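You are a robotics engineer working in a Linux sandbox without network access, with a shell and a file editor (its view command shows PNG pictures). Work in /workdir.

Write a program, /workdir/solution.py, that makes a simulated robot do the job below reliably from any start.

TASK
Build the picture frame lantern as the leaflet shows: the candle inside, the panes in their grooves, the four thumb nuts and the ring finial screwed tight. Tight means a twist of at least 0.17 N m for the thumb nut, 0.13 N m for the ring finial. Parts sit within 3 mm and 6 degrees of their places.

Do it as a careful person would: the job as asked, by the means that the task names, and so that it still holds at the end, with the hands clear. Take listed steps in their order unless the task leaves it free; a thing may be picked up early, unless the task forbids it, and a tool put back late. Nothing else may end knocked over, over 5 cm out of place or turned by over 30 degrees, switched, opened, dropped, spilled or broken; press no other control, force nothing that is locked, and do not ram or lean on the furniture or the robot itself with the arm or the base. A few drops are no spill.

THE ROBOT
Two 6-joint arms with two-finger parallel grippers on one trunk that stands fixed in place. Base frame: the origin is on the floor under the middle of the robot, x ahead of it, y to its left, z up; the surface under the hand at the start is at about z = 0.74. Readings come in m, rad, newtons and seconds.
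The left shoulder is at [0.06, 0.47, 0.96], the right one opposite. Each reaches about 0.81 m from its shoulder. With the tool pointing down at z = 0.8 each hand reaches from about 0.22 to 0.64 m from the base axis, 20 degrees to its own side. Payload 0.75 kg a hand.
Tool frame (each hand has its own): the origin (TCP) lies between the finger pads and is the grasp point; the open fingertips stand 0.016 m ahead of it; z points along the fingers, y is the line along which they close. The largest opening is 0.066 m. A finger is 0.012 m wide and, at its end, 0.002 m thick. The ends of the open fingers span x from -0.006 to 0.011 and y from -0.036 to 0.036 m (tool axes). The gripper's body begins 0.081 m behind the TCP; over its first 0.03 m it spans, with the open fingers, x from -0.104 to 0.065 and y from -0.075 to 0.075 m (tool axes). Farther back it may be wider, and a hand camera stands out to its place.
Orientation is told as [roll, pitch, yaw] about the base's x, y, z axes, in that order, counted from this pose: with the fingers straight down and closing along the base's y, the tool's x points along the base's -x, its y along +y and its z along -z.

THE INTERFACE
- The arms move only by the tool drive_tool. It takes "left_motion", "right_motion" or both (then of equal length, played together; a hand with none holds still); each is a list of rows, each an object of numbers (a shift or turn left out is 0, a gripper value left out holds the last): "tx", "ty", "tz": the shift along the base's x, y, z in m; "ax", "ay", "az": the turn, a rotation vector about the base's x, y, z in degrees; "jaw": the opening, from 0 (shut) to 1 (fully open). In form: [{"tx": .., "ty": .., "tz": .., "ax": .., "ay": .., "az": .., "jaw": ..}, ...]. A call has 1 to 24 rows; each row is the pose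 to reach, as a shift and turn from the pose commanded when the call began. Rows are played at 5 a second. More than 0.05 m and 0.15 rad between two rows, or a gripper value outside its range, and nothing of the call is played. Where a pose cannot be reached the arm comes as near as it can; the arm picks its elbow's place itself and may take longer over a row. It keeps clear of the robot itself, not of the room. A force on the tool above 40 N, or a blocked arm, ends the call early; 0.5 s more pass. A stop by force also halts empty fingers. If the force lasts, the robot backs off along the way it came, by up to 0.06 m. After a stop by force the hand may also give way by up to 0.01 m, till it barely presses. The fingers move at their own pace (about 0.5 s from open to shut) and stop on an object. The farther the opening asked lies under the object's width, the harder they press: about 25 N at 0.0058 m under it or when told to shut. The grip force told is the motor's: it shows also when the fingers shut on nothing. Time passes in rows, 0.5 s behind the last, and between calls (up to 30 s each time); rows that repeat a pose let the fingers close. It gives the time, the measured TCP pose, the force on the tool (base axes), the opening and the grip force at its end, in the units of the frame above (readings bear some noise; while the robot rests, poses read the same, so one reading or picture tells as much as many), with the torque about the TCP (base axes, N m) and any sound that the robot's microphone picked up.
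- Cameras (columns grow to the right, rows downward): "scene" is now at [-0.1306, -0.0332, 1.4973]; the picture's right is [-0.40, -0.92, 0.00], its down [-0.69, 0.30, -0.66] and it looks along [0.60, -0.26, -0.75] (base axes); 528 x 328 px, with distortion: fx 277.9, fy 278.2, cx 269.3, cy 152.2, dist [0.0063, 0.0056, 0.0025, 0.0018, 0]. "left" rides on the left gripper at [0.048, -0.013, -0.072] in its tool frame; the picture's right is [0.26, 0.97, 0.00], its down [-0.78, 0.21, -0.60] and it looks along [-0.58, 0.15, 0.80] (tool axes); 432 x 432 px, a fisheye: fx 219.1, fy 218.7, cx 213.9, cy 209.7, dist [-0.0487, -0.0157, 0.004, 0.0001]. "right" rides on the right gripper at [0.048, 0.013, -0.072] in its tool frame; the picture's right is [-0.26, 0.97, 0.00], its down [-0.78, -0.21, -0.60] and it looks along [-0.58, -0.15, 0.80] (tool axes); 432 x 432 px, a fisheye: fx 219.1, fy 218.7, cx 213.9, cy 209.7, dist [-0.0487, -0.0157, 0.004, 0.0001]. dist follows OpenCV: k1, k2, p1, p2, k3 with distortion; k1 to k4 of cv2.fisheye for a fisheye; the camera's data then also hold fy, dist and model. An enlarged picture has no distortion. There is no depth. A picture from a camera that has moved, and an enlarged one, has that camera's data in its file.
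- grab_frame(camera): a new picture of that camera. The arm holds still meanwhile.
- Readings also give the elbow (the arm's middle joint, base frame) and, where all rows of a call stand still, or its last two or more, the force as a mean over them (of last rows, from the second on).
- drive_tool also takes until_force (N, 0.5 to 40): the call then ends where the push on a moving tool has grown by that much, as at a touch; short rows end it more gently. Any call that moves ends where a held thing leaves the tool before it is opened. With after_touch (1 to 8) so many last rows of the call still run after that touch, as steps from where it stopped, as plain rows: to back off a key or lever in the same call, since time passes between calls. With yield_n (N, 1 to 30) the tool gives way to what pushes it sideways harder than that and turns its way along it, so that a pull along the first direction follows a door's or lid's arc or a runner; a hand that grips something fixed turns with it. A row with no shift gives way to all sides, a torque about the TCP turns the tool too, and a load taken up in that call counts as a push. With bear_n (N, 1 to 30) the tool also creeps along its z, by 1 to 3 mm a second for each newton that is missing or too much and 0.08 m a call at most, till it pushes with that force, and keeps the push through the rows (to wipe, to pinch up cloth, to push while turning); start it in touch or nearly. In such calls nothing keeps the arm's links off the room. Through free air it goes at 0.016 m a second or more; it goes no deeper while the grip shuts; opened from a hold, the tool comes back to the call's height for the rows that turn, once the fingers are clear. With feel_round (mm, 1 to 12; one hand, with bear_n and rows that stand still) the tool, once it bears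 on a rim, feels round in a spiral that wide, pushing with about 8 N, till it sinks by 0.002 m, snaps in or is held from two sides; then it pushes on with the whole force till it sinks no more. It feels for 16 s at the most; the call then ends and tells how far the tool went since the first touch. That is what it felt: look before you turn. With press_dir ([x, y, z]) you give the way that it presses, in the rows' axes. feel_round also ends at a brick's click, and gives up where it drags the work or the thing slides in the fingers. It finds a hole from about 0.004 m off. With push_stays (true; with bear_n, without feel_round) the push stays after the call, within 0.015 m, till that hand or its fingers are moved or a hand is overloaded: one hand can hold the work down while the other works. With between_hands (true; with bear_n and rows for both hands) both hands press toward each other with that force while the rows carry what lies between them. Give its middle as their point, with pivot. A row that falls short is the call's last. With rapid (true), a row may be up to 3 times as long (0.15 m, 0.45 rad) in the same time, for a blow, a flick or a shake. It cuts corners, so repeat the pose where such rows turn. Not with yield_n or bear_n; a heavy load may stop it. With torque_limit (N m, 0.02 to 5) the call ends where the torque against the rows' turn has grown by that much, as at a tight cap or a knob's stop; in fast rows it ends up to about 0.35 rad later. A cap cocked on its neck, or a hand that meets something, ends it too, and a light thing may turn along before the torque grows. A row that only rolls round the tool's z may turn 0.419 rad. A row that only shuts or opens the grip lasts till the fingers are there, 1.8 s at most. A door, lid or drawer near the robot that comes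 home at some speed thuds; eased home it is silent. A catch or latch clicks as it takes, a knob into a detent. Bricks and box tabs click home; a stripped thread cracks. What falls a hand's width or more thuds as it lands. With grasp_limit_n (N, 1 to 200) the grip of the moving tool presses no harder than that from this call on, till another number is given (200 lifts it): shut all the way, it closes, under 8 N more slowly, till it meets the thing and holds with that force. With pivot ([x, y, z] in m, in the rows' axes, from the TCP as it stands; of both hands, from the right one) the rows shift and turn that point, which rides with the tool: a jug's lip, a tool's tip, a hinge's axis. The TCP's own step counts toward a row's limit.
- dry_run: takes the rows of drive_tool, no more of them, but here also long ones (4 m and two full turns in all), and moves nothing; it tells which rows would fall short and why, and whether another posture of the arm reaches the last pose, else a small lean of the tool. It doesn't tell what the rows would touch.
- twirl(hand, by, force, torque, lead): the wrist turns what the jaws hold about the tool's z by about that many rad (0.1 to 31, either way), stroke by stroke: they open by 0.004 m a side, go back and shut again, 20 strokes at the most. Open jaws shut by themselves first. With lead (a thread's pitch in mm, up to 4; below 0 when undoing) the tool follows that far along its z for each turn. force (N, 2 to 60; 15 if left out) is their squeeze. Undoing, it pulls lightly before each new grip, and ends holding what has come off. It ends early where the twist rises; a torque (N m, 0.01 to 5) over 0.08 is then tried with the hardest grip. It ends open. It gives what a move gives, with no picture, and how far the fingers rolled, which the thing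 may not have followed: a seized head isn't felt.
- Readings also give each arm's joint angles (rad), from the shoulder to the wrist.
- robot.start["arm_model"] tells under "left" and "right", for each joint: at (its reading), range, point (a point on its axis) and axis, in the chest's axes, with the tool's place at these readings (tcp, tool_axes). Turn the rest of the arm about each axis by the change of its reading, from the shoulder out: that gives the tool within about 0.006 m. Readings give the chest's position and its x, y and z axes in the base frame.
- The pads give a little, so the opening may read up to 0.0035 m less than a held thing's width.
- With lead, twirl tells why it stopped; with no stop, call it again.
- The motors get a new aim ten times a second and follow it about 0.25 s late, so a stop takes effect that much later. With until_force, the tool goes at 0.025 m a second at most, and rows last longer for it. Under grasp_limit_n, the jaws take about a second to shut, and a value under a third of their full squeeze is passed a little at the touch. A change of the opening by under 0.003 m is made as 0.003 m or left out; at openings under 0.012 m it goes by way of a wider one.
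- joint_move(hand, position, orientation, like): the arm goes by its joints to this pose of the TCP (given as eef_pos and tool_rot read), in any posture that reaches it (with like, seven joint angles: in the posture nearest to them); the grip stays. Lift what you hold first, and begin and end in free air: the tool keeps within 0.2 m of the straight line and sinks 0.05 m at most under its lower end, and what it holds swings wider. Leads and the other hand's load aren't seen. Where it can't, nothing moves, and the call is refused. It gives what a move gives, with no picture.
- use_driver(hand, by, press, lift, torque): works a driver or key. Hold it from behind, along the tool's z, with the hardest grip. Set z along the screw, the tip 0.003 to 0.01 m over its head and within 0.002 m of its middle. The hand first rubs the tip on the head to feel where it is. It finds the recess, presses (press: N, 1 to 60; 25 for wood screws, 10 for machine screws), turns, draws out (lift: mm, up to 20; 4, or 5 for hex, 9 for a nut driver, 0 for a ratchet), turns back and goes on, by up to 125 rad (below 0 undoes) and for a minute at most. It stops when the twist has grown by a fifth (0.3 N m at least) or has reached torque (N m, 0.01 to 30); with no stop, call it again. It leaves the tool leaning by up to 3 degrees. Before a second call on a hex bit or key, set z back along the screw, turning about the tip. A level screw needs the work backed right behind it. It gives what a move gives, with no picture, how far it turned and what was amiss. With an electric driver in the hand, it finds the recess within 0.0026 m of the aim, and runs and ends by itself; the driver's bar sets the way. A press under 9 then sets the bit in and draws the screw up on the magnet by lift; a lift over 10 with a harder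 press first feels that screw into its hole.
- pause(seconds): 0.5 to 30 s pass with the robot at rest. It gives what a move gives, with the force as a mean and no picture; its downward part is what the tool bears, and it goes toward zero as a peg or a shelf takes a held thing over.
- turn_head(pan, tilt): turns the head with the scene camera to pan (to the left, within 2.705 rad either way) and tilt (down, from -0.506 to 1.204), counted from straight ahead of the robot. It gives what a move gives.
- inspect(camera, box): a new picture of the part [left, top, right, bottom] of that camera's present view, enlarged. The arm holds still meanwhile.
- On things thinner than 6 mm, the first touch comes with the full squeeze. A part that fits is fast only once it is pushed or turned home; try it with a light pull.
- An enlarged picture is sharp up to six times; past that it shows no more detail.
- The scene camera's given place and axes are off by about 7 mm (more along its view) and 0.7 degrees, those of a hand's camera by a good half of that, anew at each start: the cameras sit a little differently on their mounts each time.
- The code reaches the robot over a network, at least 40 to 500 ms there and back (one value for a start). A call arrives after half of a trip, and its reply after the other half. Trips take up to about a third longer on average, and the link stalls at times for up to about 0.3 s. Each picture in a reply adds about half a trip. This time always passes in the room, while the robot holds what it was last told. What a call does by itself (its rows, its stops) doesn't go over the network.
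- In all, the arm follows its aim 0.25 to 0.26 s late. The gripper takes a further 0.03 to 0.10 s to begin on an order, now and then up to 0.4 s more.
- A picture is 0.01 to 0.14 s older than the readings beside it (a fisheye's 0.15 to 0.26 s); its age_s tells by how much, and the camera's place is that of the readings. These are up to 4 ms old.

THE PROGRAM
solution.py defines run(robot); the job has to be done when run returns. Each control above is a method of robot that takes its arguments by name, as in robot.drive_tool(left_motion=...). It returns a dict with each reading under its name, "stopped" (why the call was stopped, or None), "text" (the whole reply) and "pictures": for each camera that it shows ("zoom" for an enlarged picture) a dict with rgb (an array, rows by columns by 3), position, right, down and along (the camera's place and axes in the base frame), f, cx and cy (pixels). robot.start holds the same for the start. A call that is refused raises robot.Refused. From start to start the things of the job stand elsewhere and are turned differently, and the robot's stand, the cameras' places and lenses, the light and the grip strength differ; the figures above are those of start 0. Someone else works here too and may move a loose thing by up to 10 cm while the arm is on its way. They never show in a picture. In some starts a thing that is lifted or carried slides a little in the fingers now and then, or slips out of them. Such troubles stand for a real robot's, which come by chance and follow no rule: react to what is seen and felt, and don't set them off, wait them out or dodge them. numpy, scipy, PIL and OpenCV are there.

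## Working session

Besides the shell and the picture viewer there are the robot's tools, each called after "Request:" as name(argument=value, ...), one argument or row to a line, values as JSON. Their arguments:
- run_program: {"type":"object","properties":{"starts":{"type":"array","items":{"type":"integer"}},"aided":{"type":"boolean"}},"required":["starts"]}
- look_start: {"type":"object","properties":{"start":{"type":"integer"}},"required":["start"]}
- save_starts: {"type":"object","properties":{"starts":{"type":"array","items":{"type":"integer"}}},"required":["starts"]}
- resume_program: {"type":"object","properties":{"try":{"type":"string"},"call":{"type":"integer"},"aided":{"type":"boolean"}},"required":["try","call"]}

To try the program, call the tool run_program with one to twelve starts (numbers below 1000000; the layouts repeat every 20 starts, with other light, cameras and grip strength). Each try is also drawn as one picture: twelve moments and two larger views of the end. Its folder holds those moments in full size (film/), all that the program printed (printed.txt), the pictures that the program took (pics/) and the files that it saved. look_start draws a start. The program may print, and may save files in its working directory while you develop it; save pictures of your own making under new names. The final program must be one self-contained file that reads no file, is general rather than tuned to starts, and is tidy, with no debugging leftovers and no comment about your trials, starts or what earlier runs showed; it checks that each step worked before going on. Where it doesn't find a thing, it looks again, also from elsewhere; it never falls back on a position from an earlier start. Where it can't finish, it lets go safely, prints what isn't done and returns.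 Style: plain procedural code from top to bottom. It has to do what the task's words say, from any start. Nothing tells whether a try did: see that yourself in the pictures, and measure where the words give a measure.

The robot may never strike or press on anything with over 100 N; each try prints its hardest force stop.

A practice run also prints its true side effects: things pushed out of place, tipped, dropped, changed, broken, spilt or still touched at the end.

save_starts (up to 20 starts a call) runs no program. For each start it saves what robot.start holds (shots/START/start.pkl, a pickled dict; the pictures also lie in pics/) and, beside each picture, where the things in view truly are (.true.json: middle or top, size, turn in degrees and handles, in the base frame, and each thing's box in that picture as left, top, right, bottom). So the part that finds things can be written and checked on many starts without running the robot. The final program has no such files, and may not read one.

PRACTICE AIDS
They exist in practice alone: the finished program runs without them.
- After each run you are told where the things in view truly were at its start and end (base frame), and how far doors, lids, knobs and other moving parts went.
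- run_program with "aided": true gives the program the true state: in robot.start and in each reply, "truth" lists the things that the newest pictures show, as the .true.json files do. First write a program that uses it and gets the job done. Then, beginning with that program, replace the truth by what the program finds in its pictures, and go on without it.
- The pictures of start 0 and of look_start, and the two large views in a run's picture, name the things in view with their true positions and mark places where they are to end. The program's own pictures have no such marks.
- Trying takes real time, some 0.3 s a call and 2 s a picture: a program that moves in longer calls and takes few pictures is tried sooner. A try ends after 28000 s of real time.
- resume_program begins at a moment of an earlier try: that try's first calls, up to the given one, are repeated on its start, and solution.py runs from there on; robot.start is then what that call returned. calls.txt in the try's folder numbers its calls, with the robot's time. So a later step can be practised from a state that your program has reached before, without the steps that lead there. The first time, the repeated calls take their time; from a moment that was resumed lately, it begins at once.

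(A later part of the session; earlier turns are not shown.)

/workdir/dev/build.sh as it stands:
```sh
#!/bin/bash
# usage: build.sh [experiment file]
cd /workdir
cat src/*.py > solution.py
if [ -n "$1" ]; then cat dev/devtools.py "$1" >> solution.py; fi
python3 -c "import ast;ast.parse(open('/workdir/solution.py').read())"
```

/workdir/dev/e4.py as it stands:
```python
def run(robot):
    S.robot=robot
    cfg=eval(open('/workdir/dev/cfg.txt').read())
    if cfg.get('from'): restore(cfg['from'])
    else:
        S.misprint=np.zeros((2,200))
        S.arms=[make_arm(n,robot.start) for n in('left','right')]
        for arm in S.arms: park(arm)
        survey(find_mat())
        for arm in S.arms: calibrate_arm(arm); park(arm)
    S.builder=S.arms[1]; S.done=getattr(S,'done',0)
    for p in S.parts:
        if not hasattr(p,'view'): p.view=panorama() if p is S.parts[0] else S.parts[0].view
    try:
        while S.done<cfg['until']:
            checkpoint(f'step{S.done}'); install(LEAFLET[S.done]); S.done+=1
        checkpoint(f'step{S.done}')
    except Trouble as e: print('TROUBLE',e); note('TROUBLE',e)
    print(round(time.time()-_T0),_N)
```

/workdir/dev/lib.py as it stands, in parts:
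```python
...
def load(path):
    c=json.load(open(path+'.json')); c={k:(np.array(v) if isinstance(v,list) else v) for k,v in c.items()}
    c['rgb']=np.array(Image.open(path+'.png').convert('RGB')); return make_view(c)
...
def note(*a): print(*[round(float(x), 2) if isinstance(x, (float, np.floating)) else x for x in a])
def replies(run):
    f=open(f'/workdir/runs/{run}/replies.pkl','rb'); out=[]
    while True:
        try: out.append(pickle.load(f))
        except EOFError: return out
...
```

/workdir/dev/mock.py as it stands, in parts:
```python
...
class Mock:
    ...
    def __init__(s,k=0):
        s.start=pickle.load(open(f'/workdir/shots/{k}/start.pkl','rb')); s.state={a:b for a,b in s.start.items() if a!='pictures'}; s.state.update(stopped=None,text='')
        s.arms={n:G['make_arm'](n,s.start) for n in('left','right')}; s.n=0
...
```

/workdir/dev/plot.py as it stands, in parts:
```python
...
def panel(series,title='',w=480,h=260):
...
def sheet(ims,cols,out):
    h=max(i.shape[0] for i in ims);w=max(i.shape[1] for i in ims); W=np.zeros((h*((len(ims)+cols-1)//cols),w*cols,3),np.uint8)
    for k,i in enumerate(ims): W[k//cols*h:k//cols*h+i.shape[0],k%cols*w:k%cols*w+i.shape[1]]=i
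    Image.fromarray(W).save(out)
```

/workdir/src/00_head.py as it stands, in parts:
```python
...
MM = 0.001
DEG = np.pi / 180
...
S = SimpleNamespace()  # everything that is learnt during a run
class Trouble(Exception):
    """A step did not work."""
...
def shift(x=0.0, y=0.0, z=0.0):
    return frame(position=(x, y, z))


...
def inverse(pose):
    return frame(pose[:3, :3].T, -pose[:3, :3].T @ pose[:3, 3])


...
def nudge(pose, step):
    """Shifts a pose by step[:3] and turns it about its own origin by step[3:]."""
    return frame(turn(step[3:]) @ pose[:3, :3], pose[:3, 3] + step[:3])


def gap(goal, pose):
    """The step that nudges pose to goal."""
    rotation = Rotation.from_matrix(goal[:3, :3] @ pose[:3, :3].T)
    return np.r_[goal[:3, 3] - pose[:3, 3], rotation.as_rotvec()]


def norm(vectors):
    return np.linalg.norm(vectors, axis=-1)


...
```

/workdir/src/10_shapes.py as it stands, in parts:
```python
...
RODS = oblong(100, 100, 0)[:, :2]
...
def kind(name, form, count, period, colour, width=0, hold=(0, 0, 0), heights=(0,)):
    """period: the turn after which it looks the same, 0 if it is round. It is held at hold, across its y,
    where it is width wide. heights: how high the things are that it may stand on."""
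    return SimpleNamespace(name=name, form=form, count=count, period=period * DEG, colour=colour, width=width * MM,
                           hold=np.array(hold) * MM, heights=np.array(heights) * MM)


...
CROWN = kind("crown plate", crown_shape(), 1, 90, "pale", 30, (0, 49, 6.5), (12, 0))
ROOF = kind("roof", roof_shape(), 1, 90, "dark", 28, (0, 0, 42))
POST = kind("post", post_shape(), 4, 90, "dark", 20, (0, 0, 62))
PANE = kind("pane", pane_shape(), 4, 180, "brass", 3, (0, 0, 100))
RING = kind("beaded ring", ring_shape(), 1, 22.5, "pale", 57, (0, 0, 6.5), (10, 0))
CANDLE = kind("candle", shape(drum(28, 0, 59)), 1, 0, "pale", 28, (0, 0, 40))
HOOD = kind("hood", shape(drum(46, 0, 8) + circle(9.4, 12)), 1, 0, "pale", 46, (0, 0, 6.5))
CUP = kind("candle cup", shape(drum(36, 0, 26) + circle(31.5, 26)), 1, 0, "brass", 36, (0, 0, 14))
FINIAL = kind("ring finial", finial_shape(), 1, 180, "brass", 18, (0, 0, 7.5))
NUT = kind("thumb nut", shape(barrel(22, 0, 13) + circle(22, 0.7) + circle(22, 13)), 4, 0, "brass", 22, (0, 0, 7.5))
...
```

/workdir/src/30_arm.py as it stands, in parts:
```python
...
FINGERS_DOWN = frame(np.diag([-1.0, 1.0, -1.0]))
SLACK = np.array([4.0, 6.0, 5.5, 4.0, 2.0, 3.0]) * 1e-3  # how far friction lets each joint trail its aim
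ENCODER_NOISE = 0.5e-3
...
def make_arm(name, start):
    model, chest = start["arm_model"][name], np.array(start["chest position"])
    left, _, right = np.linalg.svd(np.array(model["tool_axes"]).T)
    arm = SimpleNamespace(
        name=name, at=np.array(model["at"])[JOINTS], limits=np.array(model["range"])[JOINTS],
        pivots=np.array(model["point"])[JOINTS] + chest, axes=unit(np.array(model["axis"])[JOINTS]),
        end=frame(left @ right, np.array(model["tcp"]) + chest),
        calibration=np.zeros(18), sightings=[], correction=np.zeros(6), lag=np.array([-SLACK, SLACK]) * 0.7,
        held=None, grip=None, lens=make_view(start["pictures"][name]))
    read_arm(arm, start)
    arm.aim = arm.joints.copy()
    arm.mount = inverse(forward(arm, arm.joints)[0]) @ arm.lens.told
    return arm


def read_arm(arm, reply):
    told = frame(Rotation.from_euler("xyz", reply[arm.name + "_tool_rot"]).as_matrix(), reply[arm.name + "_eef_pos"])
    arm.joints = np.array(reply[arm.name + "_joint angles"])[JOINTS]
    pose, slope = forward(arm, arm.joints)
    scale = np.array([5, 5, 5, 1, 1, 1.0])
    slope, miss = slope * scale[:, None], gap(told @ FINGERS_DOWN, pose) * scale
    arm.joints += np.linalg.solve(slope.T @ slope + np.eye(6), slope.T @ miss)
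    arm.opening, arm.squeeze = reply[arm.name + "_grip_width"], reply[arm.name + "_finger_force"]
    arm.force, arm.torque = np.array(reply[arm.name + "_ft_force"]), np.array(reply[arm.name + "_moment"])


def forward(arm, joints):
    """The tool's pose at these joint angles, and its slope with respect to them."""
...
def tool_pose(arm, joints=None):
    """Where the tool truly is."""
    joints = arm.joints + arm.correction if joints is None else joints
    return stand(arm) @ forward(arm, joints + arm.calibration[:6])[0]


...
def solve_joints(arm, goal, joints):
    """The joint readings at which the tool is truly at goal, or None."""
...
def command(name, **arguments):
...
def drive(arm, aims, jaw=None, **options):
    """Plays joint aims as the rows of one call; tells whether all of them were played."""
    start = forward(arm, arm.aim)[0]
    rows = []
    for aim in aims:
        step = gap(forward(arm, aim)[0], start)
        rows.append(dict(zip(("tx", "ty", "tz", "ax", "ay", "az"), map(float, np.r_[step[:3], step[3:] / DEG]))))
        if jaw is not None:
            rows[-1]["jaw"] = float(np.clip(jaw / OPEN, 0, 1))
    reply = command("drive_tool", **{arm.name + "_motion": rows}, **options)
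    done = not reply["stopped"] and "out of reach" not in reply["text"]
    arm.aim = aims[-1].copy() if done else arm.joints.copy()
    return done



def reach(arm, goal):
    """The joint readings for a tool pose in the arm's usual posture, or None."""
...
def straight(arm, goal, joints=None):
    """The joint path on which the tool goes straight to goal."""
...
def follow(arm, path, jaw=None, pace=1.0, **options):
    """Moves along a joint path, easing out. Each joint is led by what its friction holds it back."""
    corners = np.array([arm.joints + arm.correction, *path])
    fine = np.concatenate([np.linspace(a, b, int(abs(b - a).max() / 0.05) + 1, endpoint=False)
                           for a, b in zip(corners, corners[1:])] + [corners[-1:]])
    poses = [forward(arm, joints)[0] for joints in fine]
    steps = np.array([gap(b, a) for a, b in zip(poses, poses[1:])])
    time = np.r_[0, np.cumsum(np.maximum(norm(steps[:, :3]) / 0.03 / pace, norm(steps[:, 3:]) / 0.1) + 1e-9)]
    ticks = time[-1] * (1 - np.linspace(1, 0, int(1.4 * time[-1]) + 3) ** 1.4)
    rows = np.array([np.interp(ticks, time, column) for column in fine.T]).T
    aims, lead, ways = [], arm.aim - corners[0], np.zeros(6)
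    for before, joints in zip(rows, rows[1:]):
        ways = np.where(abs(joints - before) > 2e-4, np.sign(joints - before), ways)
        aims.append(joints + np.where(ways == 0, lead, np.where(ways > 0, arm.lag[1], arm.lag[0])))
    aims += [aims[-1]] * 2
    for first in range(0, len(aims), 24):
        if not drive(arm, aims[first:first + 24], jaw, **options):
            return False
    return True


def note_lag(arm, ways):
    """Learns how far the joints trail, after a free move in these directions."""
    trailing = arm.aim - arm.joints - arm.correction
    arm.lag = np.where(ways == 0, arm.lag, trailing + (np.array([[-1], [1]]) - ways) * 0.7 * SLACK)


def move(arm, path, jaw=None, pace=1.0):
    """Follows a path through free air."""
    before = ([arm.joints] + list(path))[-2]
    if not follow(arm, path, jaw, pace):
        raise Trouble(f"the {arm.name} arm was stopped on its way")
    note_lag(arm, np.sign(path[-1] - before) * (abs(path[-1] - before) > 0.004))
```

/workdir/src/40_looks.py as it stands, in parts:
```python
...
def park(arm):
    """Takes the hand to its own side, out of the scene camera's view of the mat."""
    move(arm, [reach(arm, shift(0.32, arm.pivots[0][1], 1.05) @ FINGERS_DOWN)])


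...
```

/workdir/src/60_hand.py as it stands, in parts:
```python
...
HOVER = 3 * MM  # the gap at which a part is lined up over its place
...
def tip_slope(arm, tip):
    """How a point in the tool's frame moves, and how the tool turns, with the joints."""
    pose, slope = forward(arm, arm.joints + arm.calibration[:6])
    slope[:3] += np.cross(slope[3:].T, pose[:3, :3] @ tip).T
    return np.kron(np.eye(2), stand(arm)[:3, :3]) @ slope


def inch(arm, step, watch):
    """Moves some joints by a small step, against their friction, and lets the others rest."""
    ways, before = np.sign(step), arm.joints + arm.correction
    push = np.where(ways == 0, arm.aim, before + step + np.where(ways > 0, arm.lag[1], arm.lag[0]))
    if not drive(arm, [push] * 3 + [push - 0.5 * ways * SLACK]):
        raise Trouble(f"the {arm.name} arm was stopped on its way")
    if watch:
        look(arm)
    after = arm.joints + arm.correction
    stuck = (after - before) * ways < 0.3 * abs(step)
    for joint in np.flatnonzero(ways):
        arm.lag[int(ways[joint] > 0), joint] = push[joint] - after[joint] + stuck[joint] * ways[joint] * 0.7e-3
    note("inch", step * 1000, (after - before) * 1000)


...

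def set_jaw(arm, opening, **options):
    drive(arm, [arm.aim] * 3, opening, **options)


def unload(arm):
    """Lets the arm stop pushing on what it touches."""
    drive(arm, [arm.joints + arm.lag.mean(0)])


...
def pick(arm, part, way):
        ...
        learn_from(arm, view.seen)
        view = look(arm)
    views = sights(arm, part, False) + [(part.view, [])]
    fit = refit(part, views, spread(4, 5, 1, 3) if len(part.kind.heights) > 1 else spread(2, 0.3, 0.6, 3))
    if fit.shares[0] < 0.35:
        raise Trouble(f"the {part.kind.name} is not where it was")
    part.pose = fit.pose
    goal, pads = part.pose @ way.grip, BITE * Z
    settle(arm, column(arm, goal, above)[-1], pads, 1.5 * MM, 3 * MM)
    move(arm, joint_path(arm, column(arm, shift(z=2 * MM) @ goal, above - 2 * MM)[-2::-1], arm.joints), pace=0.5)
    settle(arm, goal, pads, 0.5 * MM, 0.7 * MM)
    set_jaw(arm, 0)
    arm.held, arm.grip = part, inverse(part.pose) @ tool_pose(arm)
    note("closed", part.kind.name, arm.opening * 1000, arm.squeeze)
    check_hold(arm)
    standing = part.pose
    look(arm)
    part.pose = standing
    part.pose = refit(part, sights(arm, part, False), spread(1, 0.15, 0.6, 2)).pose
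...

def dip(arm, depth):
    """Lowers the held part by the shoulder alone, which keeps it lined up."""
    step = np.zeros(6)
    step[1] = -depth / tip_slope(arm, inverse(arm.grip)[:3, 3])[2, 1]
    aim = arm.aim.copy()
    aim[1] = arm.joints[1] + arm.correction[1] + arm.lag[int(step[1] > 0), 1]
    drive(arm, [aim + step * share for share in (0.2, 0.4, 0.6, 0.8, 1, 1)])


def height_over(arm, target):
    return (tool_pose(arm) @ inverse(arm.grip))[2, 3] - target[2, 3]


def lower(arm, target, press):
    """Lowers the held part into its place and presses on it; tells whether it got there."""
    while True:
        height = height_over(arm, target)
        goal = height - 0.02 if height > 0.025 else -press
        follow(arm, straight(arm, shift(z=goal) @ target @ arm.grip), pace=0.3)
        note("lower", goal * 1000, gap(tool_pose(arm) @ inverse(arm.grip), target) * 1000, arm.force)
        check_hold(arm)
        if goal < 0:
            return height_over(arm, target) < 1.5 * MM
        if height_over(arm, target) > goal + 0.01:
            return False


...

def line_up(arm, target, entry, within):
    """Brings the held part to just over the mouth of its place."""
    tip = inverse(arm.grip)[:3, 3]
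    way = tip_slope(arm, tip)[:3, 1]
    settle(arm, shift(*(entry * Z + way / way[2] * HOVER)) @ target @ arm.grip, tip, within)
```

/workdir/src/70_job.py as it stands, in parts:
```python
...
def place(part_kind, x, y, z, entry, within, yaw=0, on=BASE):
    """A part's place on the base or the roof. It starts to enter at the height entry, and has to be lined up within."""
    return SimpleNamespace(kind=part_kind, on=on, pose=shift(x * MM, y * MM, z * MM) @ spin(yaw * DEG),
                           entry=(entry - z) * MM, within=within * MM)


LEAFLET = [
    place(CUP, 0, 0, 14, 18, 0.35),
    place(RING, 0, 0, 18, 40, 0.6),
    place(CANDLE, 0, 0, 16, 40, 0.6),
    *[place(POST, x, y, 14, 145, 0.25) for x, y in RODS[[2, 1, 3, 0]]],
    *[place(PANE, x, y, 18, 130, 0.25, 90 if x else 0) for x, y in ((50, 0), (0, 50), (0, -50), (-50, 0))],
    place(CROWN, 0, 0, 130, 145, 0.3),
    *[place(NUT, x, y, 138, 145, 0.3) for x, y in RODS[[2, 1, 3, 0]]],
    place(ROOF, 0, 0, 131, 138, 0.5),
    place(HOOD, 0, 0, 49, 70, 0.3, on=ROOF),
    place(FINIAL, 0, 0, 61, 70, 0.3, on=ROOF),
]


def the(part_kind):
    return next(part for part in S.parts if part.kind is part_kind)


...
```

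View /tmp/m.png

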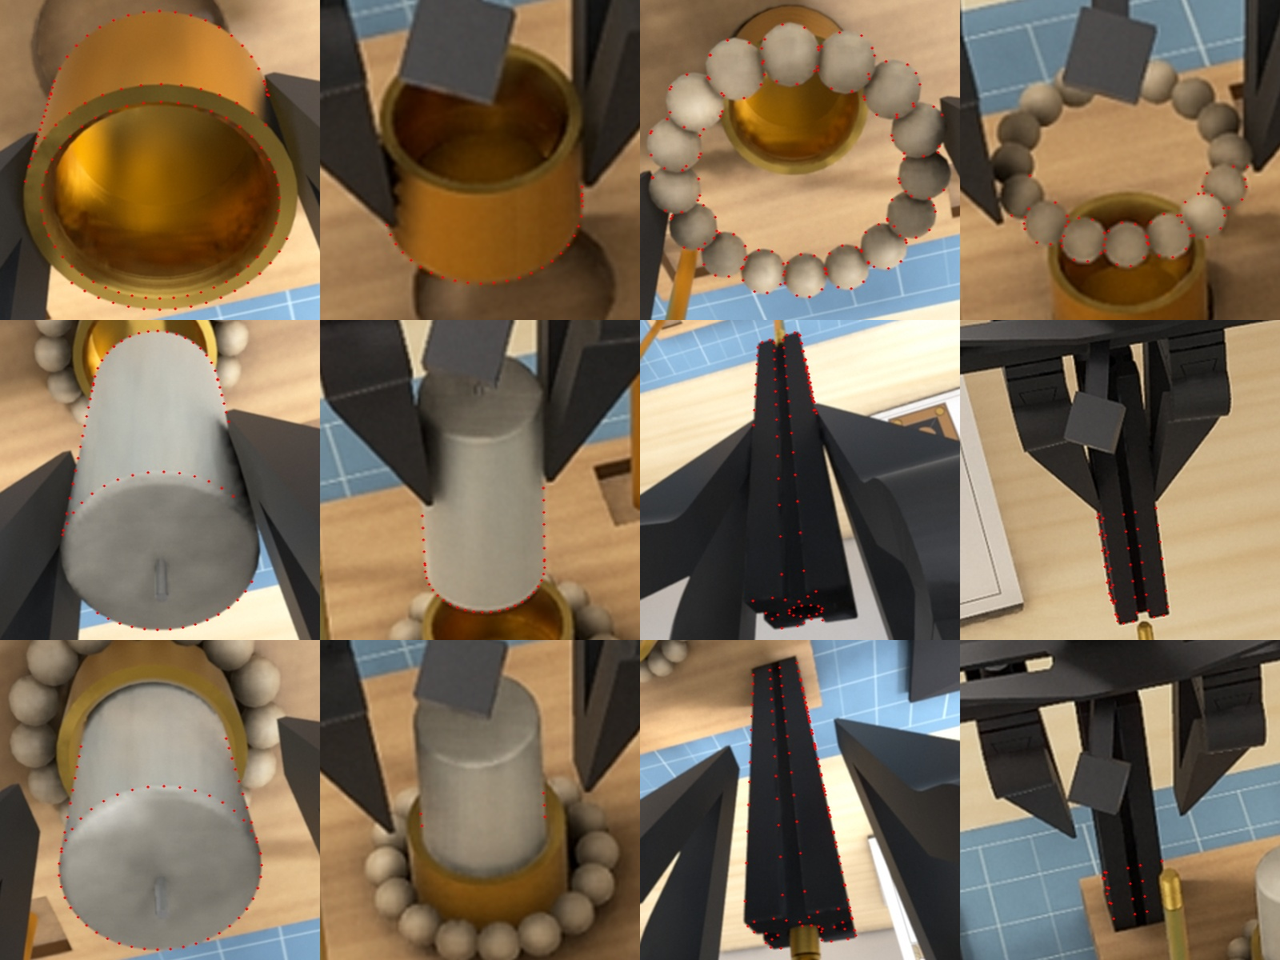

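```bash
cd /workdir/dev; cat > an1.py <<'E'
from lib import *
run=sys.argv[1]; a,b=int(sys.argv[2]),int(sys.argv[3]); name=sys.argv[4] if len(sys.argv)>4 else 'right'
R=replies(run); k=int(run.split('start')[1])
st=pickle.load(open(f'/workdir/shots/{k}/start.pkl','rb'))
arm=make_arm(name,st); P=forward(arm,arm.aim)[0]; aim=arm.aim.copy(); last=aim.copy(); lq=arm.joints.copy()
for i,(n,kw,r) in enumerate(R,1):
    rows=kw.get(name+'_motion')
    if rows:
        L=[]
        for row in rows:
            p=nudge(P,np.array([row[x] for x in('tx','ty','tz','ax','ay','az')])*[1,1,1,DEG,DEG,DEG]); aim=solve_joints(arm,p,aim); L.append(aim)
        P=p
        read_arm(arm,r); q=np.array(r[name+'_joint angles'])
        if a<=i<=b: print(i,len(rows),'push',((L[0]-lq)*1000).round(1),'aim-q',((aim-arm.joints)*1000).round(1),'dq',((arm.joints-lq)*1000).round(1),'F',arm.force, q[2])
        lq=arm.joints.copy(); last=aim
E
python3 an1.py 015_start1 122 158
```

```text
122 4 push [  7.9   5.5 -28.7   7.5  22.8  -6.9] aim-q [  3.1   3.6 -24.2   8.8  14.9  -7.1] dq [ 2.8  1.9 -1.7 -1.3  6.8  0.2] F [-0.1 -1.5 -0.5] 0.0
123 4 push [  7.7   3.6 -33.    8.8  14.9  -7.1] aim-q [  2.5   3.2 -21.1   9.    8.5  -7.1] dq [ 3.2  0.5 -9.1 -0.2  6.4  0. ] F [-1.1 -2.8  0.7] 0.0
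124 6 push [ -5.5  23.1  -7.6   0.8 -14.2  -3.7] aim-q [ -5.8   5.9 -11.4   7.8   8.8  -3.4] dq [  0.6  53.1   9.   -7.  -64.1   0. ] F [0.4 0.2 1.2] 0.0
125 4 push [ -5.2  10.9 -27.5   5.3   8.8  -3.4] aim-q [ -2.6  -1.  -15.7   5.    6.9  -5.6] dq [-0.6  8.9 -9.1 -1.8  1.9  2.2] F [0.2 0.1 0.3] 0.0
126 4 push [-8.  -4.4 -7.5 23.   6.9 -5.6] aim-q [ -4.9  -1.6 -13.5   7.3   7.   -7.3] dq [-1.1  0.1  3.3 13.7 -0.1  1.7] F [ 0.5 -0.7  0.7] 0.0
127 4 push [ -7.3  -7.3 -13.5   7.3   7.   -7.3] aim-q [ -5.2  -4.2 -13.8   7.3   6.9  -7.3] dq [-0.2 -0.1  0.3 -0.1  0.1 -0.1] F [-0.2  0.   0.2] 0.0
128 4 push [ -5.2  -9.9 -13.8   7.3   6.9  -7.3] aim-q [ -5.1  -6.6 -14.    7.5  11.7  -7.3] dq [-0.1 -0.2  0.2 -0.2 -4.8  0. ] F [0.7 2.7 0.5] 0.0
130 4 push [ -7.6 -13.9  -7.5   7.5  11.7  -7.3] aim-q [ -5.6 -10.7 -13.7   7.6  11.9  -7.4] dq [ 0.  -0.2  3.4 -0.1 -0.2  0.1] F [ 0.9  1.6 -0.9] 0.0
132 4 push [ -5.6 -18.2 -13.7   7.6  11.9  -7.4] aim-q [ -5.5 -14.4 -14.1   7.4   8.6  -5.7] dq [-0.1 -0.8  0.4  0.2  3.3 -1.6] F [ 1.2  2.1 -1.3] 0.0
134 4 push [ -5.5 -20.4 -20.1   7.4   8.6  -5.7] aim-q [ -5.2 -17.5 -17.3   9.2   7.1 -10.1] dq [-0.3  0.1 -0.  -1.9  1.5  4.3] F [ 0.7  0.3 -2.7] 0.0
136 4 push [  5.  -22.4 -24.5   9.2   7.1 -10.1] aim-q [  1.3 -17.8 -19.8  10.5  15.9 -10.2] dq [ 1.7 -1.5 -2.  -1.3 -8.7  0.1] F [-0.1  2.4 -1.4] 0.0
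138 4 push [ -8.1 -23.5  -7.2  10.5  15.9 -10.2] aim-q [ -6.1 -19.3 -10.7   8.5   7.5  -7.7] dq [ 0.1 -1.2  0.8  2.   8.4 -2.5] F [ 2.2  3.1 -1.2] 0.0
140 4 push [-10.2   2.8 -25.2   8.5   7.5  -7.7] aim-q [ -5.7   0.1 -17.3   7.5   5.1  -7.6] dq [-2.5 -0.2 -5.2  1.   2.4 -0.1] F [-1.6 -1.1  0.7] 0.0
142 4 push [ 3.8  5.5 -6.9  7.5  5.1 -7.6] aim-q [  1.9   1.3 -12.3   8.8   9.   -7.5] dq [-0.1  1.2  2.7 -1.3 -3.9 -0.1] F [ 0.5  1.5 -0.1] 0.0
144 4 push [  5.6   1.3 -12.3   8.8   9.   -7.5] aim-q [  2.5   1.7 -15.8  11.   11.5  -7.7] dq [ 1.1 -0.4  3.5 -2.2 -2.5  0.2] F [1.6 1.8 0.3] 0.0
146 4 push [  2.5 -23.2 -20.5  11.   11.5  -7.7] aim-q [  2.2 -19.9 -17.4   8.7  10.3  -9.2] dq [ 0.3 -0.3 -0.4  2.3  1.2  1.5] F [ 1.   1.6 -2.1] 0.0
148 4 push [ -7.8 -24.6 -17.4   8.7  10.3  -9.2] aim-q [ -6.1 -16.9 -19.4   9.4  17.4  -9. ] dq [ 0.4 -4.7  2.1 -0.7 -7.1 -0.2] F [ 1.2  3.9 -2.3] 0.0
150 4 push [-9.3  5.8 -8.1  9.4 17.4 -9. ] aim-q [ -4.7   2.8 -19.5   7.6  10.8  -9.4] dq [-2.6  0.   8.6  1.8  6.6  0.3] F [-0.8 -0.1  1. ] 0.0
152 4 push [  5.5   9.7 -29.6   7.6  10.8  -9.4] aim-q [  3.5   6.6 -26.5   9.4  17.6  -8.9] dq [ 0.   0.1 -0.4 -1.8 -6.8 -0.5] F [-1.9 -3.1  0.8] 0.0
154 4 push [  8.1  11.2 -35.    9.4  17.6  -8.9] aim-q [  3.    4.3 -23.8   9.2  10.4  -9.3] dq [ 3.1  3.8 -8.4  0.2  7.2  0.5] F [-2.9 -4.4  0.5] 0.0
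156 4 push [ -7.4   4.3 -29.    9.2  10.4  -9.3] aim-q [ -5.    3.5 -19.6   9.6   8.2  -9.2] dq [-0.4  0.8 -6.7 -0.4  2.2 -0.2] F [-0.3 -1.5  0.3] 0.0
158 3 push [ -5.    3.5 -19.6   9.6   8.2  -9.2] aim-q [ -4.5   2.6 -19.1  11.7   5.3  -7.9] dq [-0.5  0.9 -0.5 -2.   2.8 -1.2] F [-3.  -3.9  0.9] 0.0
```

```bash
cd /workdir; cat > dev/e5.py <<'E'
def run(robot):
    S.robot=robot
    S.arms=[make_arm(n,robot.start) for n in('left','right')]
    for arm in S.arms: park(arm)
    arm=S.arms[1]
    move(arm,[reach(arm,shift(0.45,-0.147,0.96)@FINGERS_DOWN)])
    def rec(tag): note(tag,(arm.aim-arm.joints)*1000, gap(tool_pose(arm),forward(arm,arm.aim)[0])[:3]*1000)
    for k in range(8): command('pause',seconds=0.5); rec('pause')
    for k in range(14): drive(arm,[arm.aim]); rec('zero1')
    for k in range(8): drive(arm,[arm.aim]*8); rec('zero8')
    for k in range(14): drive(arm,straight(arm,shift(z=-0.0005)@forward(arm,arm.aim)[0],arm.aim)); rec('down')
    for k in range(8):
        a=arm.aim.copy(); drive(arm,[a+SLACK*4*amp for amp in (1,1,-.8,-.8,.6,.6,-.45,-.45,.3,.3,-.2,-.2,0,0)]); rec('degauss')
    for k in range(8):
        a=arm.aim.copy(); drive(arm,[a+0.03*amp for amp in (1,1,1,.8,.6,.4,.2,0,0,0)]); rec('oneway')
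    for k in range(8):
        a=arm.aim.copy(); drive(arm,[a+0.04*amp for amp in (1,1,1,0,0,0)]); rec('onewayfast')
    print(round(time.time()-_T0),_N)
E
dev/build.sh dev/e5.py
```

```text
(no output)
```

Request:
run_program(
  starts=[1],
)

```text
start 1: the program ran to its end; ended at 130 s after 72 calls; force stops 0; side effects: none; picture: runs/016_start1/film.png
truly, at the start (base frame, m): candle cup middle [0.353, 0.108, 0.759], turned -90.0 degrees; beaded ring middle [0.383, 0.008, 0.761], turned -90.0 degrees; unlit candle middle [0.353, 0.188, 0.776], turned -90.0 degrees; grooved post middle [0.368, -0.297, 0.804], turned -90.0 degrees; framed pane middle [0.488, -0.316, 0.8], turned 0.0 degrees; grooved post middle [0.368, -0.357, 0.804], turned -90.0 degrees; framed pane middle [0.488, -0.371, 0.8], turned 0.0 degrees; grooved post middle [0.368, -0.417, 0.804], turned -90.0 degrees; framed pane middle [0.488, -0.426, 0.8], turned 0.0 degrees; grooved post middle [0.368, -0.477, 0.804], turned -90.0 degrees; framed pane middle [0.488, -0.481, 0.8], turned 0.0 degrees; lantern crown plate middle [0.478, 0.158, 0.762], turned -90.0 degrees; lantern roof middle [0.498, 0.008, 0.781], turned -90.0 degrees; round hood middle [0.288, 0.008, 0.752], turned -90.0 degrees; thumb nut middle [0.283, -0.297, 0.754], turned -90.0 degrees; thumb nut middle [0.283, -0.357, 0.754], turned -90.0 degrees
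truly, at the end (base frame, m): candle cup middle [0.353, 0.108, 0.759], turned -90.0 degrees; beaded ring middle [0.383, 0.008, 0.761], turned -90.0 degrees; unlit candle middle [0.353, 0.188, 0.776], turned -90.0 degrees; grooved post middle [0.368, -0.297, 0.804], turned -90.0 degrees; framed pane middle [0.488, -0.316, 0.8], turned 0.0 degrees; grooved post middle [0.368, -0.357, 0.804], turned -90.0 degrees; framed pane middle [0.488, -0.371, 0.8], turned 0.0 degrees; grooved post middle [0.368, -0.417, 0.804], turned -90.0 degrees; framed pane middle [0.488, -0.426, 0.8], turned 0.0 degrees; grooved post middle [0.368, -0.477, 0.804], turned -90.0 degrees; framed pane middle [0.488, -0.481, 0.8], turned 0.0 degrees; lantern crown plate middle [0.478, 0.158, 0.762], turned -90.0 degrees; lantern roof middle [0.498, 0.008, 0.781], turned -90.0 degrees; round hood middle [0.288, 0.008, 0.752], turned -90.0 degrees; thumb nut middle [0.283, -0.297, 0.754], turned -90.0 degrees; thumb nut middle [0.283, -0.357, 0.754], turned -90.0 degrees
74 [72, 130.2, 0]
```

```bash
cd /workdir; cat runs/016_start1/log.txt
```

```text
[5 16s] pause [  4.54   1.99 -18.24   1.21  10.36   2.99] [ 0.04 -3.27 -4.44]
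[6 17s] pause [  4.23   1.93 -17.96   1.75  11.03   2.8 ] [ 0.16 -3.11 -4.39]
[7 18s] pause [  4.01   1.94 -17.71   1.68  11.07   2.7 ] [ 0.13 -2.97 -4.31]
[8 19s] pause [  4.02   1.94 -17.82   0.92  11.55   2.74] [ 0.09 -2.81 -4.34]
[9 20s] pause [  4.     1.29 -16.58   0.92  11.12   2.73] [ 0.24 -2.68 -4.3 ]
[10 22s] pause [  3.77   0.66 -15.87   0.85  11.04   2.62] [ 0.27 -2.49 -4.41]
[11 23s] pause [  3.66   0.59 -15.77   0.81  11.09   2.57] [ 0.25 -2.42 -4.41]
[12 24s] pause [  3.55   0.14 -14.59   0.78  10.51   2.51] [ 0.33 -2.27 -4.29]
[13 25s] zero1 [  3.27  -0.05 -14.55   0.88  10.65   2.37] [ 0.28 -2.16 -4.37]
[14 26s] zero1 [  3.15  -0.11 -14.45   0.85  10.71   2.31] [ 0.26 -2.08 -4.37]
[15 26s] zero1 [  3.14  -0.25 -14.24   0.84  10.84   2.31] [ 0.31 -2.03 -4.38]
[16 27s] zero1 [  2.85  -0.23 -14.24   1.57  10.88   2.62] [ 0.32 -2.02 -4.37]
[17 28s] zero1 [  2.73  -0.3  -14.14   1.53  10.94   2.57] [ 0.3  -1.95 -4.38]
[18 29s] zero1 [  2.62  -0.36 -14.05   1.49  11.     2.52] [ 0.29 -1.88 -4.38]
[19 30s] zero1 [  2.62  -0.61 -13.79   1.5   10.9    2.52] [ 0.32 -1.86 -4.43]
[20 31s] zero1 [  2.51  -0.8  -13.74   1.46  11.04   2.46] [ 0.3  -1.78 -4.51]
[21 32s] zero1 [  2.4   -0.61 -12.91   1.42  10.49   2.41] [ 0.32 -1.68 -4.17]
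[22 32s] zero1 [  2.4   -0.61 -12.91   1.42  10.49   2.41] [ 0.32 -1.68 -4.17]
[23 33s] zero1 [  2.19  -0.6  -12.93   1.36  10.47   2.31] [ 0.24 -1.6  -4.17]
[24 34s] zero1 [  1.91  -0.6  -12.93   2.26  10.47   2.13] [ 0.27 -1.63 -4.17]
[25 35s] zero1 [  1.8   -0.79 -12.89   2.23  10.61   2.07] [ 0.26 -1.55 -4.25]
[26 36s] zero1 [  1.8   -0.79 -12.89   2.23  10.61   2.07] [ 0.26 -1.55 -4.25]
[27 38s] zero8 [  1.69  -0.98 -12.85   2.19  10.76   2.02] [ 0.24 -1.48 -4.33]
[28 40s] zero8 [  1.24  -1.17 -12.81   2.44  10.9    1.78] [ 0.16 -1.32 -4.42]
[29 43s] zero8 [  0.94  -1.87 -12.25   2.59  10.84   0.62] [ 0.17 -1.16 -4.61]
[30 45s] zero8 [  0.83  -2.32 -12.31   2.55  11.15   0.57] [ 0.16 -1.08 -4.85]
[31 47s] zero8 [  0.5   -2.63 -12.24   3.21  10.88   0.37] [ 0.11 -1.08 -4.99]
[32 50s] zero8 [  0.39  -3.34 -11.17   3.17  10.46   0.32] [ 0.19 -0.92 -5.03]
[33 52s] zero8 [  0.39  -3.47 -11.22   3.17  10.55   0.32] [ 0.19 -0.92 -5.11]
[34 54s] zero8 [  0.19  -3.59 -11.29   3.1   10.62   0.22] [ 0.11 -0.83 -5.19]
[35 55s] down [ 0.28 -3.49 -9.89  2.81  8.82  0.28] [ 0.07 -0.85 -4.72]
[36 56s] down [-0.15 -3.63 -8.6   2.88 10.09  0.07] [ 0.36 -0.35 -4.41]
[37 57s] down [-0.04 -3.52 -7.38  2.91  8.57  0.12] [ 0.37 -0.42 -3.99]
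[38 58s] down [ 0.03 -2.96 -7.16  2.18  9.38  0.19] [ 0.47 -0.2  -3.64]
[39 58s] down [ 0.03 -2.91 -5.85  2.18  7.92  0.2 ] [ 0.47 -0.19 -3.22]
[40 59s] down [ 0.03 -3.36 -4.03  2.18  6.26  0.2 ] [ 0.53 -0.14 -2.91]
[41 60s] down [ 0.02 -3.21 -5.69  2.81  9.56  0.16] [ 0.82 -0.06 -3.33]
[42 61s] down [ 0.13 -3.47 -4.85  2.21  7.67  0.25] [ 0.63 -0.13 -3.21]
[43 62s] down [ 0.08 -2.9  -8.18  2.57  9.44  0.19] [ 0.34 -0.43 -3.91]
[44 63s] down [ 0.26 -2.84 -6.8   1.99  7.42  0.32] [ 0.26 -0.47 -3.47]
[45 64s] down [ 0.15 -2.64 -5.71  2.21  7.92  0.26] [ 0.52 -0.24 -3.04]
[46 64s] down [ 0.04 -2.63 -4.42  2.55  6.26  0.19] [ 0.5  -0.27 -2.65]
[47 65s] down [-0.05 -2.61 -3.32  2.52  4.83  0.14] [ 0.44 -0.25 -2.31]
[48 66s] down [ 0.07 -2.51 -7.03  2.18  8.62  0.22] [ 0.35 -0.32 -3.37]
[49 70s] degauss [ -1.47 -14.4  -11.05   4.11  14.35   0.31] [  0.12   0.01 -10.6 ]
[50 73s] degauss [  1.87 -10.75 -10.68   4.14   5.4    0.01] [-0.05 -2.35 -8.62]
[51 77s] degauss [ -1.76 -12.43  -8.97   6.01   8.66  -0.93] [-0.2  -0.56 -8.97]
[52 80s] degauss [ -2.57  -5.19 -11.26   2.78   8.34  -2.65] [-1.26 -0.08 -5.98]
[53 84s] degauss [-1.4  -6.7  -6.18  4.47 10.06  0.34] [ 0.5   0.19 -5.24]
[54 87s] degauss [ 1.2  -8.88 -5.77  3.04 10.44  2.72] [ 1.28 -0.51 -6.23]
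[55 91s] degauss [ -3.15  -9.78 -17.99   4.76  12.28  -1.56] [ -1.87  -0.72 -10.31]
[56 94s] degauss [ 0.83 -7.18 -9.33  2.86 13.94  0.54] [ 1.04 -0.42 -6.43]
[57 97s] oneway [ -6.4  -23.94 -13.87   2.46   3.28  -3.43] [ -4.06   0.17 -16.21]
[58 99s] oneway [ -9.48 -24.48 -12.36   3.44   2.39  -9.55] [ -4.8    1.32 -16.04]
[59 102s] oneway [ -8.59 -23.1  -15.77   4.85   7.1   -8.71] [ -4.22   0.86 -16.36]
[60 105s] oneway [ -7.08 -24.83 -14.34   0.69   1.15 -10.14] [ -4.94   0.34 -16.79]
[61 107s] oneway [ -6.3  -24.55 -15.74   0.65   3.85  -1.77] [ -4.53   0.18 -17.07]
[62 110s] oneway [ -8.47 -23.06 -17.88   3.     5.17  -8.5 ] [ -5.1    0.51 -16.95]
[63 113s] oneway [ -8.8  -28.58  -9.23   2.2    0.28 -11.59] [ -4.56   1.4  -17.19]
[64 115s] oneway [ -7.74 -21.73 -21.4    1.57   7.7   -4.06] [ -5.29   0.24 -17.32]
[65 117s] onewayfast [ -0.92 -22.8  -13.77  -2.02   1.69  -4.92] [ -3.05  -1.43 -15.6 ]
[66 119s] onewayfast [ -1.28 -23.71 -18.09  -0.4    5.77  -5.2 ] [ -3.16  -1.7  -17.34]
[67 121s] onewayfast [ -3.72 -26.58 -12.65   1.99   0.86  -6.53] [ -3.44  -0.95 -17.17]
[68 123s] onewayfast [ -2.03 -22.15 -21.37  -2.87  10.5   -4.43] [ -3.58  -0.92 -17.54]
[69 125s] onewayfast [ -4.2  -22.23 -17.07   3.78   7.19  -5.96] [ -3.14  -0.85 -16.3 ]
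[70 126s] onewayfast [ -3.2  -23.94  -9.17   0.81   1.67  -2.75] [ -2.6   -0.29 -14.84]
[71 128s] onewayfast [ -3.41 -22.91 -12.62   4.49   0.7  -10.07] [ -2.97  -1.41 -15.31]
[72 130s] onewayfast [ -1.39 -22.51 -20.53  -0.24  10.33  -2.28] [ -2.91  -1.46 -17.47]
```

```bash
cd /workdir/dev; cat > an2.py <<'E'
from lib import *
run=sys.argv[1]; name=sys.argv[2]
R=replies(run); k=int(run.split('start')[1])
st=pickle.load(open(f'/workdir/shots/{k}/start.pkl','rb'))
arm=make_arm(name,st); P=forward(arm,arm.aim)[0]; aim=arm.aim.copy(); lq=arm.joints.copy(); D=[]
for i,(n,kw,r) in enumerate(R,1):
    rows=kw.get(name+'_motion')
    if rows:
        L=[aim]
        for row in rows:
            p=nudge(P,np.array([row[x] for x in('tx','ty','tz','ax','ay','az')])*[1,1,1,DEG,DEG,DEG]); aim=solve_joints(arm,p,aim); 
            if aim is None: aim=L[-1]
            L.append(aim)
        P=p; read_arm(arm,r); L=np.array(L)
        if len(rows)==4: s=np.sign(L[1]-L[-1])*(abs(L[1]-L[-1])>5e-4); s*=((arm.joints-lq)*s>1.5e-3); lag=L[1]-arm.joints; typ=0
        elif len(rows)>5 and abs(L[-1]-L[-2]).max()<1e-5: d=L[-1]-L[-5]; s=np.sign(d)*(abs(d)>8e-3); lag=L[-1]-arm.joints; typ=1
        else: s=None
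        if s is not None: D.append((i,typ,s,lag,arm.joints.copy(),forward(arm,arm.joints)[1]))
        lq=arm.joints.copy()
ims=[]
for j in range(6):
    ser=[]
    for typ in (0,1):
      for sg in (1,-1):
        d=[x for x in D if x[2][j]==sg and x[1]==typ]
        ser.append((np.array([x[0] for x in d]),np.array([x[3][j]*1000 for x in d]).clip(-45,45),'p'))
        if d: print(j,typ,sg,len(d),np.percentile([x[3][j]*1000 for x in d],[16,50,84]).round(1))
    ims.append(panel([s for s in ser],f'j{j}'))
sheet(ims,3,'/tmp/m.png')
E
python3 an2.py 015_start1 right; python3 an2.py 015_start1 left >/tmp/l.txt;  python3 an2.py 015_start1 right > /dev/null; cat /tmp/l.txt
```

```text
0 0 1 16 [3.7 5.2 7.6]
0 0 -1 14 [-8.  -6.9 -5.6]
0 1 1 5 [0.8 6.7 7.9]
0 1 -1 4 [-7.8 -2.4 -0. ]
1 0 1 24 [1.4 4.  7.7]
1 0 -1 8 [-23.7 -19.8  -6.8]
1 1 1 23 [-0.6  4.4  8.3]
1 1 -1 10 [-28.5 -24.3 -10.5]
2 0 1 27 [-16.6 -11.6  -7.9]
2 0 -1 37 [-26.6 -21.8 -17.5]
2 1 1 13 [-11.5  -7.2  -1.1]
2 1 -1 13 [-18.6 -15.1 -10.3]
3 0 1 3 [ 2.   9.3 14.9]
3 0 -1 1 [-5.1 -5.1 -5.1]
3 1 1 2 [-1.7  4.1  9.9]
3 1 -1 5 [-6.1 -1.2  8.2]
4 0 1 6 [ 5.4 11.9 16.6]
4 0 -1 5 [4.7 5.6 9.7]
4 1 1 13 [0.6 5.8 7. ]
4 1 -1 19 [ 2.9  6.4 12.6]
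5 0 1 3 [1.  2.9 5.3]
5 0 -1 5 [-8.1 -7.8 -5.7]
5 1 1 7 [ 4.3  6.4 10.3]
5 1 -1 5 [-12.1  -1.    2.6]
0 0 1 1 [4.5 4.5 4.5]
0 0 -1 8 [-4.6 -2.9 -1.9]
0 1 1 4 [3.5 7.4 9.9]
0 1 -1 4 [-1.4  5.7  9.7]
1 0 1 8 [28.3 30.7 32.5]
1 0 -1 1 [3.2 3.2 3.2]
1 1 1 9 [14.  23.5 32.8]
1 1 -1 7 [-16.   -6.3  -4.7]
2 0 1 2 [-26.2 -25.1 -24.1]
2 0 -1 10 [-46.9 -32.8 -26.5]
2 1 1 7 [-20.8  35.5  39.4]
2 1 -1 7 [-15.9 -11.4  -2.8]
3 0 1 6 [-10.7  -5.6   0.6]
3 1 1 2 [3.5 5.2 6.9]
3 1 -1 3 [-20.  -14.    0.4]
4 0 1 3 [ 4.1 10.6 15.5]
4 1 1 7 [-4.6  0.9  1.6]
4 1 -1 7 [-50.1  -2.9   9. ]
5 0 1 1 [9.8 9.8 9.8]
5 0 -1 7 [-8.2 -0.9  6.9]
5 1 1 3 [-43.7   7.5  30.8]
5 1 -1 6 [-12.8   4.4   8.6]
```

View /tmp/m.png

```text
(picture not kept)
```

```bash
cd /workdir; python3 - <<'E'
import re
def sub(f,a,b):
    s=open(f).read(); assert a in s,(f,a); open(f,'w').write(s.replace(a,b))
sub('src/30_arm.py','np.array([4.0, 6.0, 5.5, 4.0, 2.0, 3.0]) * 1e-3','np.array([6.0, 12.0, 5.0, 4.5, 2.0, 5.0]) * 1e-3')
sub('src/30_arm.py','lag=np.array([-SLACK, SLACK]) * 0.7,','sag=np.zeros(6),')
sub('src/30_arm.py','np.where(ways == 0, lead, np.where(ways > 0, arm.lag[1], arm.lag[0]))','np.where(ways == 0, lead, arm.sag + ways * SLACK)')
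s=open('src/30_arm.py').read()
a=s.index('def note_lag'); 
s=s[:a]+'''def learn_sag(arm, ways):
    """Learns where the joints rest about their aim, after a free move in these directions."""
    arm.sag += 0.8 * abs(ways) * (arm.aim - arm.joints - arm.correction - ways * SLACK - arm.sag)


def move(arm, path, jaw=None, pace=1.0):
    """Follows a path through free air."""
    before = ([arm.joints] + list(path))[-2]
    if not follow(arm, path, jaw, pace):
        raise Trouble(f"the {arm.name} arm was stopped on its way")
    learn_sag(arm, np.sign(path[-1] - before) * (abs(path[-1] - before) > 0.004))
'''
s=s.replace('    return done\n\n\n\n','    return done\n\n\n')
open('src/30_arm.py','w').write(s)
s=open('src/60_hand.py').read()
a=s.index('def inch'); b=s.index('def set_jaw')
s=s[:a]+'''def inch(arm, step):
    """Moves some joints by a small step, against their friction, and lets the others rest."""
    ways, before = np.sign(step), arm.joints + arm.correction
    if not drive(arm, [np.where(ways == 0, arm.aim, before + step + arm.sag + ways * SLACK)] * 2):
        raise Trouble(f"the {arm.name} arm was stopped on its way")
    learn_sag(arm, ways)
    moved = arm.joints + arm.correction - before
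    arm.sag += 1.5e-3 * ways * (moved * ways < 0.3 * abs(step))
    note("inch", step * 1000, moved * 1000)


def settle(arm, goal, tip, within, level):
    """Creeps on until a point in the tool's frame lies where it does at goal, within so much sideways and
    level in height. The wrist moves in jumps, so it is only set roughly, and the large joints do the rest."""
    for attempt in range(10):
        slope, miss = tip_slope(arm, tip), gap(goal @ shift(*tip), tool_pose(arm) @ shift(*tip))
        step, ease = np.linalg.solve(slope, miss), 1 + attempt / 10
        step[3:] *= abs(step[3:]) > np.array([0.012, 0.012, 0.008]) * ease ** 2
        if norm(miss[:2]) < within * ease and abs(miss[2]) < level * ease and not step[3:].any():
            break
        step[:3] = np.linalg.solve(slope[:3, :3], miss[:3] - slope[:3, 3:] @ step[3:])
        if abs(step[1] * slope[2, 1]) < 0.7 * level:
            step[1] = 0
            step[[0, 2]] = np.linalg.solve(slope[:2, [0, 2]], miss[:2] - slope[:2, 3:] @ step[3:])
        step[:3] *= abs(step[:3]) * norm(slope[:3, :3].T) > 0.5 * within
        inch(arm, 0.85 * step)
    note("settled", attempt, miss * 1000)


'''+s[b:]
s=s.replace("arm.joints + arm.lag.mean(0)","arm.joints + arm.sag")
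a=s.index('def dip'); b=s.index('def height_over')
s=s[:a]+s[b:]
a=s.index('def line_up')
s=s[:a]+'''def line_up(arm, target, entry, within):
    """Brings the held part to just over the mouth of its place."""
    settle(arm, shift(z=entry + HOVER) @ target @ arm.grip, inverse(arm.grip)[:3, 3], within, 1.5 * MM)
'''
s=s.replace("settle(arm, goal, pads, 0.5 * MM, 0.7 * MM)","settle(arm, goal, pads, 0.8 * MM, part.kind.leeway)")
s=s.replace("pads, 1.5 * MM, 3 * MM)","pads, 2 * MM, 5 * MM)")
s=s.replace('''def lower(arm''','''def dip(arm, depth):
    """Lowers the held part a little, with the smallest motion of the wrist, which keeps it lined up."""
    slope = tip_slope(arm, inverse(arm.grip)[:3, 3])
    step = np.r_[np.linalg.solve(slope[:3, :3], -depth * Z), 0, 0, 0]
    step[:3] *= abs(step[:3]) * norm(slope[:2, :3].T) + abs(step[:3] * slope[2, :3]) > 0.3 * MM
    start = np.where(step == 0, arm.aim, arm.joints + arm.correction + arm.sag + np.sign(step) * SLACK)
    drive(arm, [start + step * share for share in (0.1, 0.3, 0.5, 0.75, 1, 1)])


def lower(arm''')
open('src/60_hand.py','w').write(s)
sub('src/10_shapes.py','''    return SimpleNamespace(name=name, form=form, count=count, period=period * DEG, colour=colour, width=width * MM,
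                           hold=np.array(hold) * MM, heights=np.array(heights) * MM)''','''    return SimpleNamespace(name=name, form=form, count=count, period=period * DEG, colour=colour, width=width * MM,
                           hold=np.array(hold) * MM, heights=np.array(heights) * MM,
                           leeway=np.clip(0.12 * hold[2], 0.9, 2) * MM)''')
s=open('src/70_job.py').read()
a=s.index('LEAFLET = ['); b=s.index('def the(')
s=s[:a]+'''LEAFLET = [
    place(CUP, 0, 0, 12, 18, 0.5),
    place(RING, 0, 0, 18, 38, 0.9),
    place(CANDLE, 0, 0, 16, 38, 0.8),
    *[place(POST, x, y, 12, 145, 0.8) for x, y in RODS[[2, 1, 3, 0]]],
    *[place(PANE, x, y, 18, 128, 0.4, 90 if x else 0) for x, y in ((50, 0), (0, 50), (0, -50), (-50, 0))],
    place(CROWN, 0, 0, 128, 145, 0.6),
    *[place(NUT, x, y, 136, 145, 0.5) for x, y in RODS[[2, 1, 3, 0]]],
    place(ROOF, 0, 0, 129, 136, 0.5),
    place(HOOD, 0, 0, 49, 70, 0.7, on=ROOF),
    place(FINIAL, 0, 0, 61, 70, 0.5, on=ROOF),
]


'''+s[b:]
open('src/70_job.py','w').write(s)
sub('dev/e4.py',"    for p in S.parts:\n","    for arm in S.arms:\n        if not hasattr(arm,'sag'): arm.sag=arm.lag.mean(0)\n    for p in S.parts:\n")
E
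echo "{'from':'/workdir/runs/015_start1/cp_0441_step4.pkl','until':12}" > dev/cfg.txt; dev/build.sh dev/e4.py; tail -3 runs/015_start1/calls.txt | cut -c1-200
```

```text
439 587.0 s inspect
440 587.2 s inspect
441 589.6 s drive_tool
```

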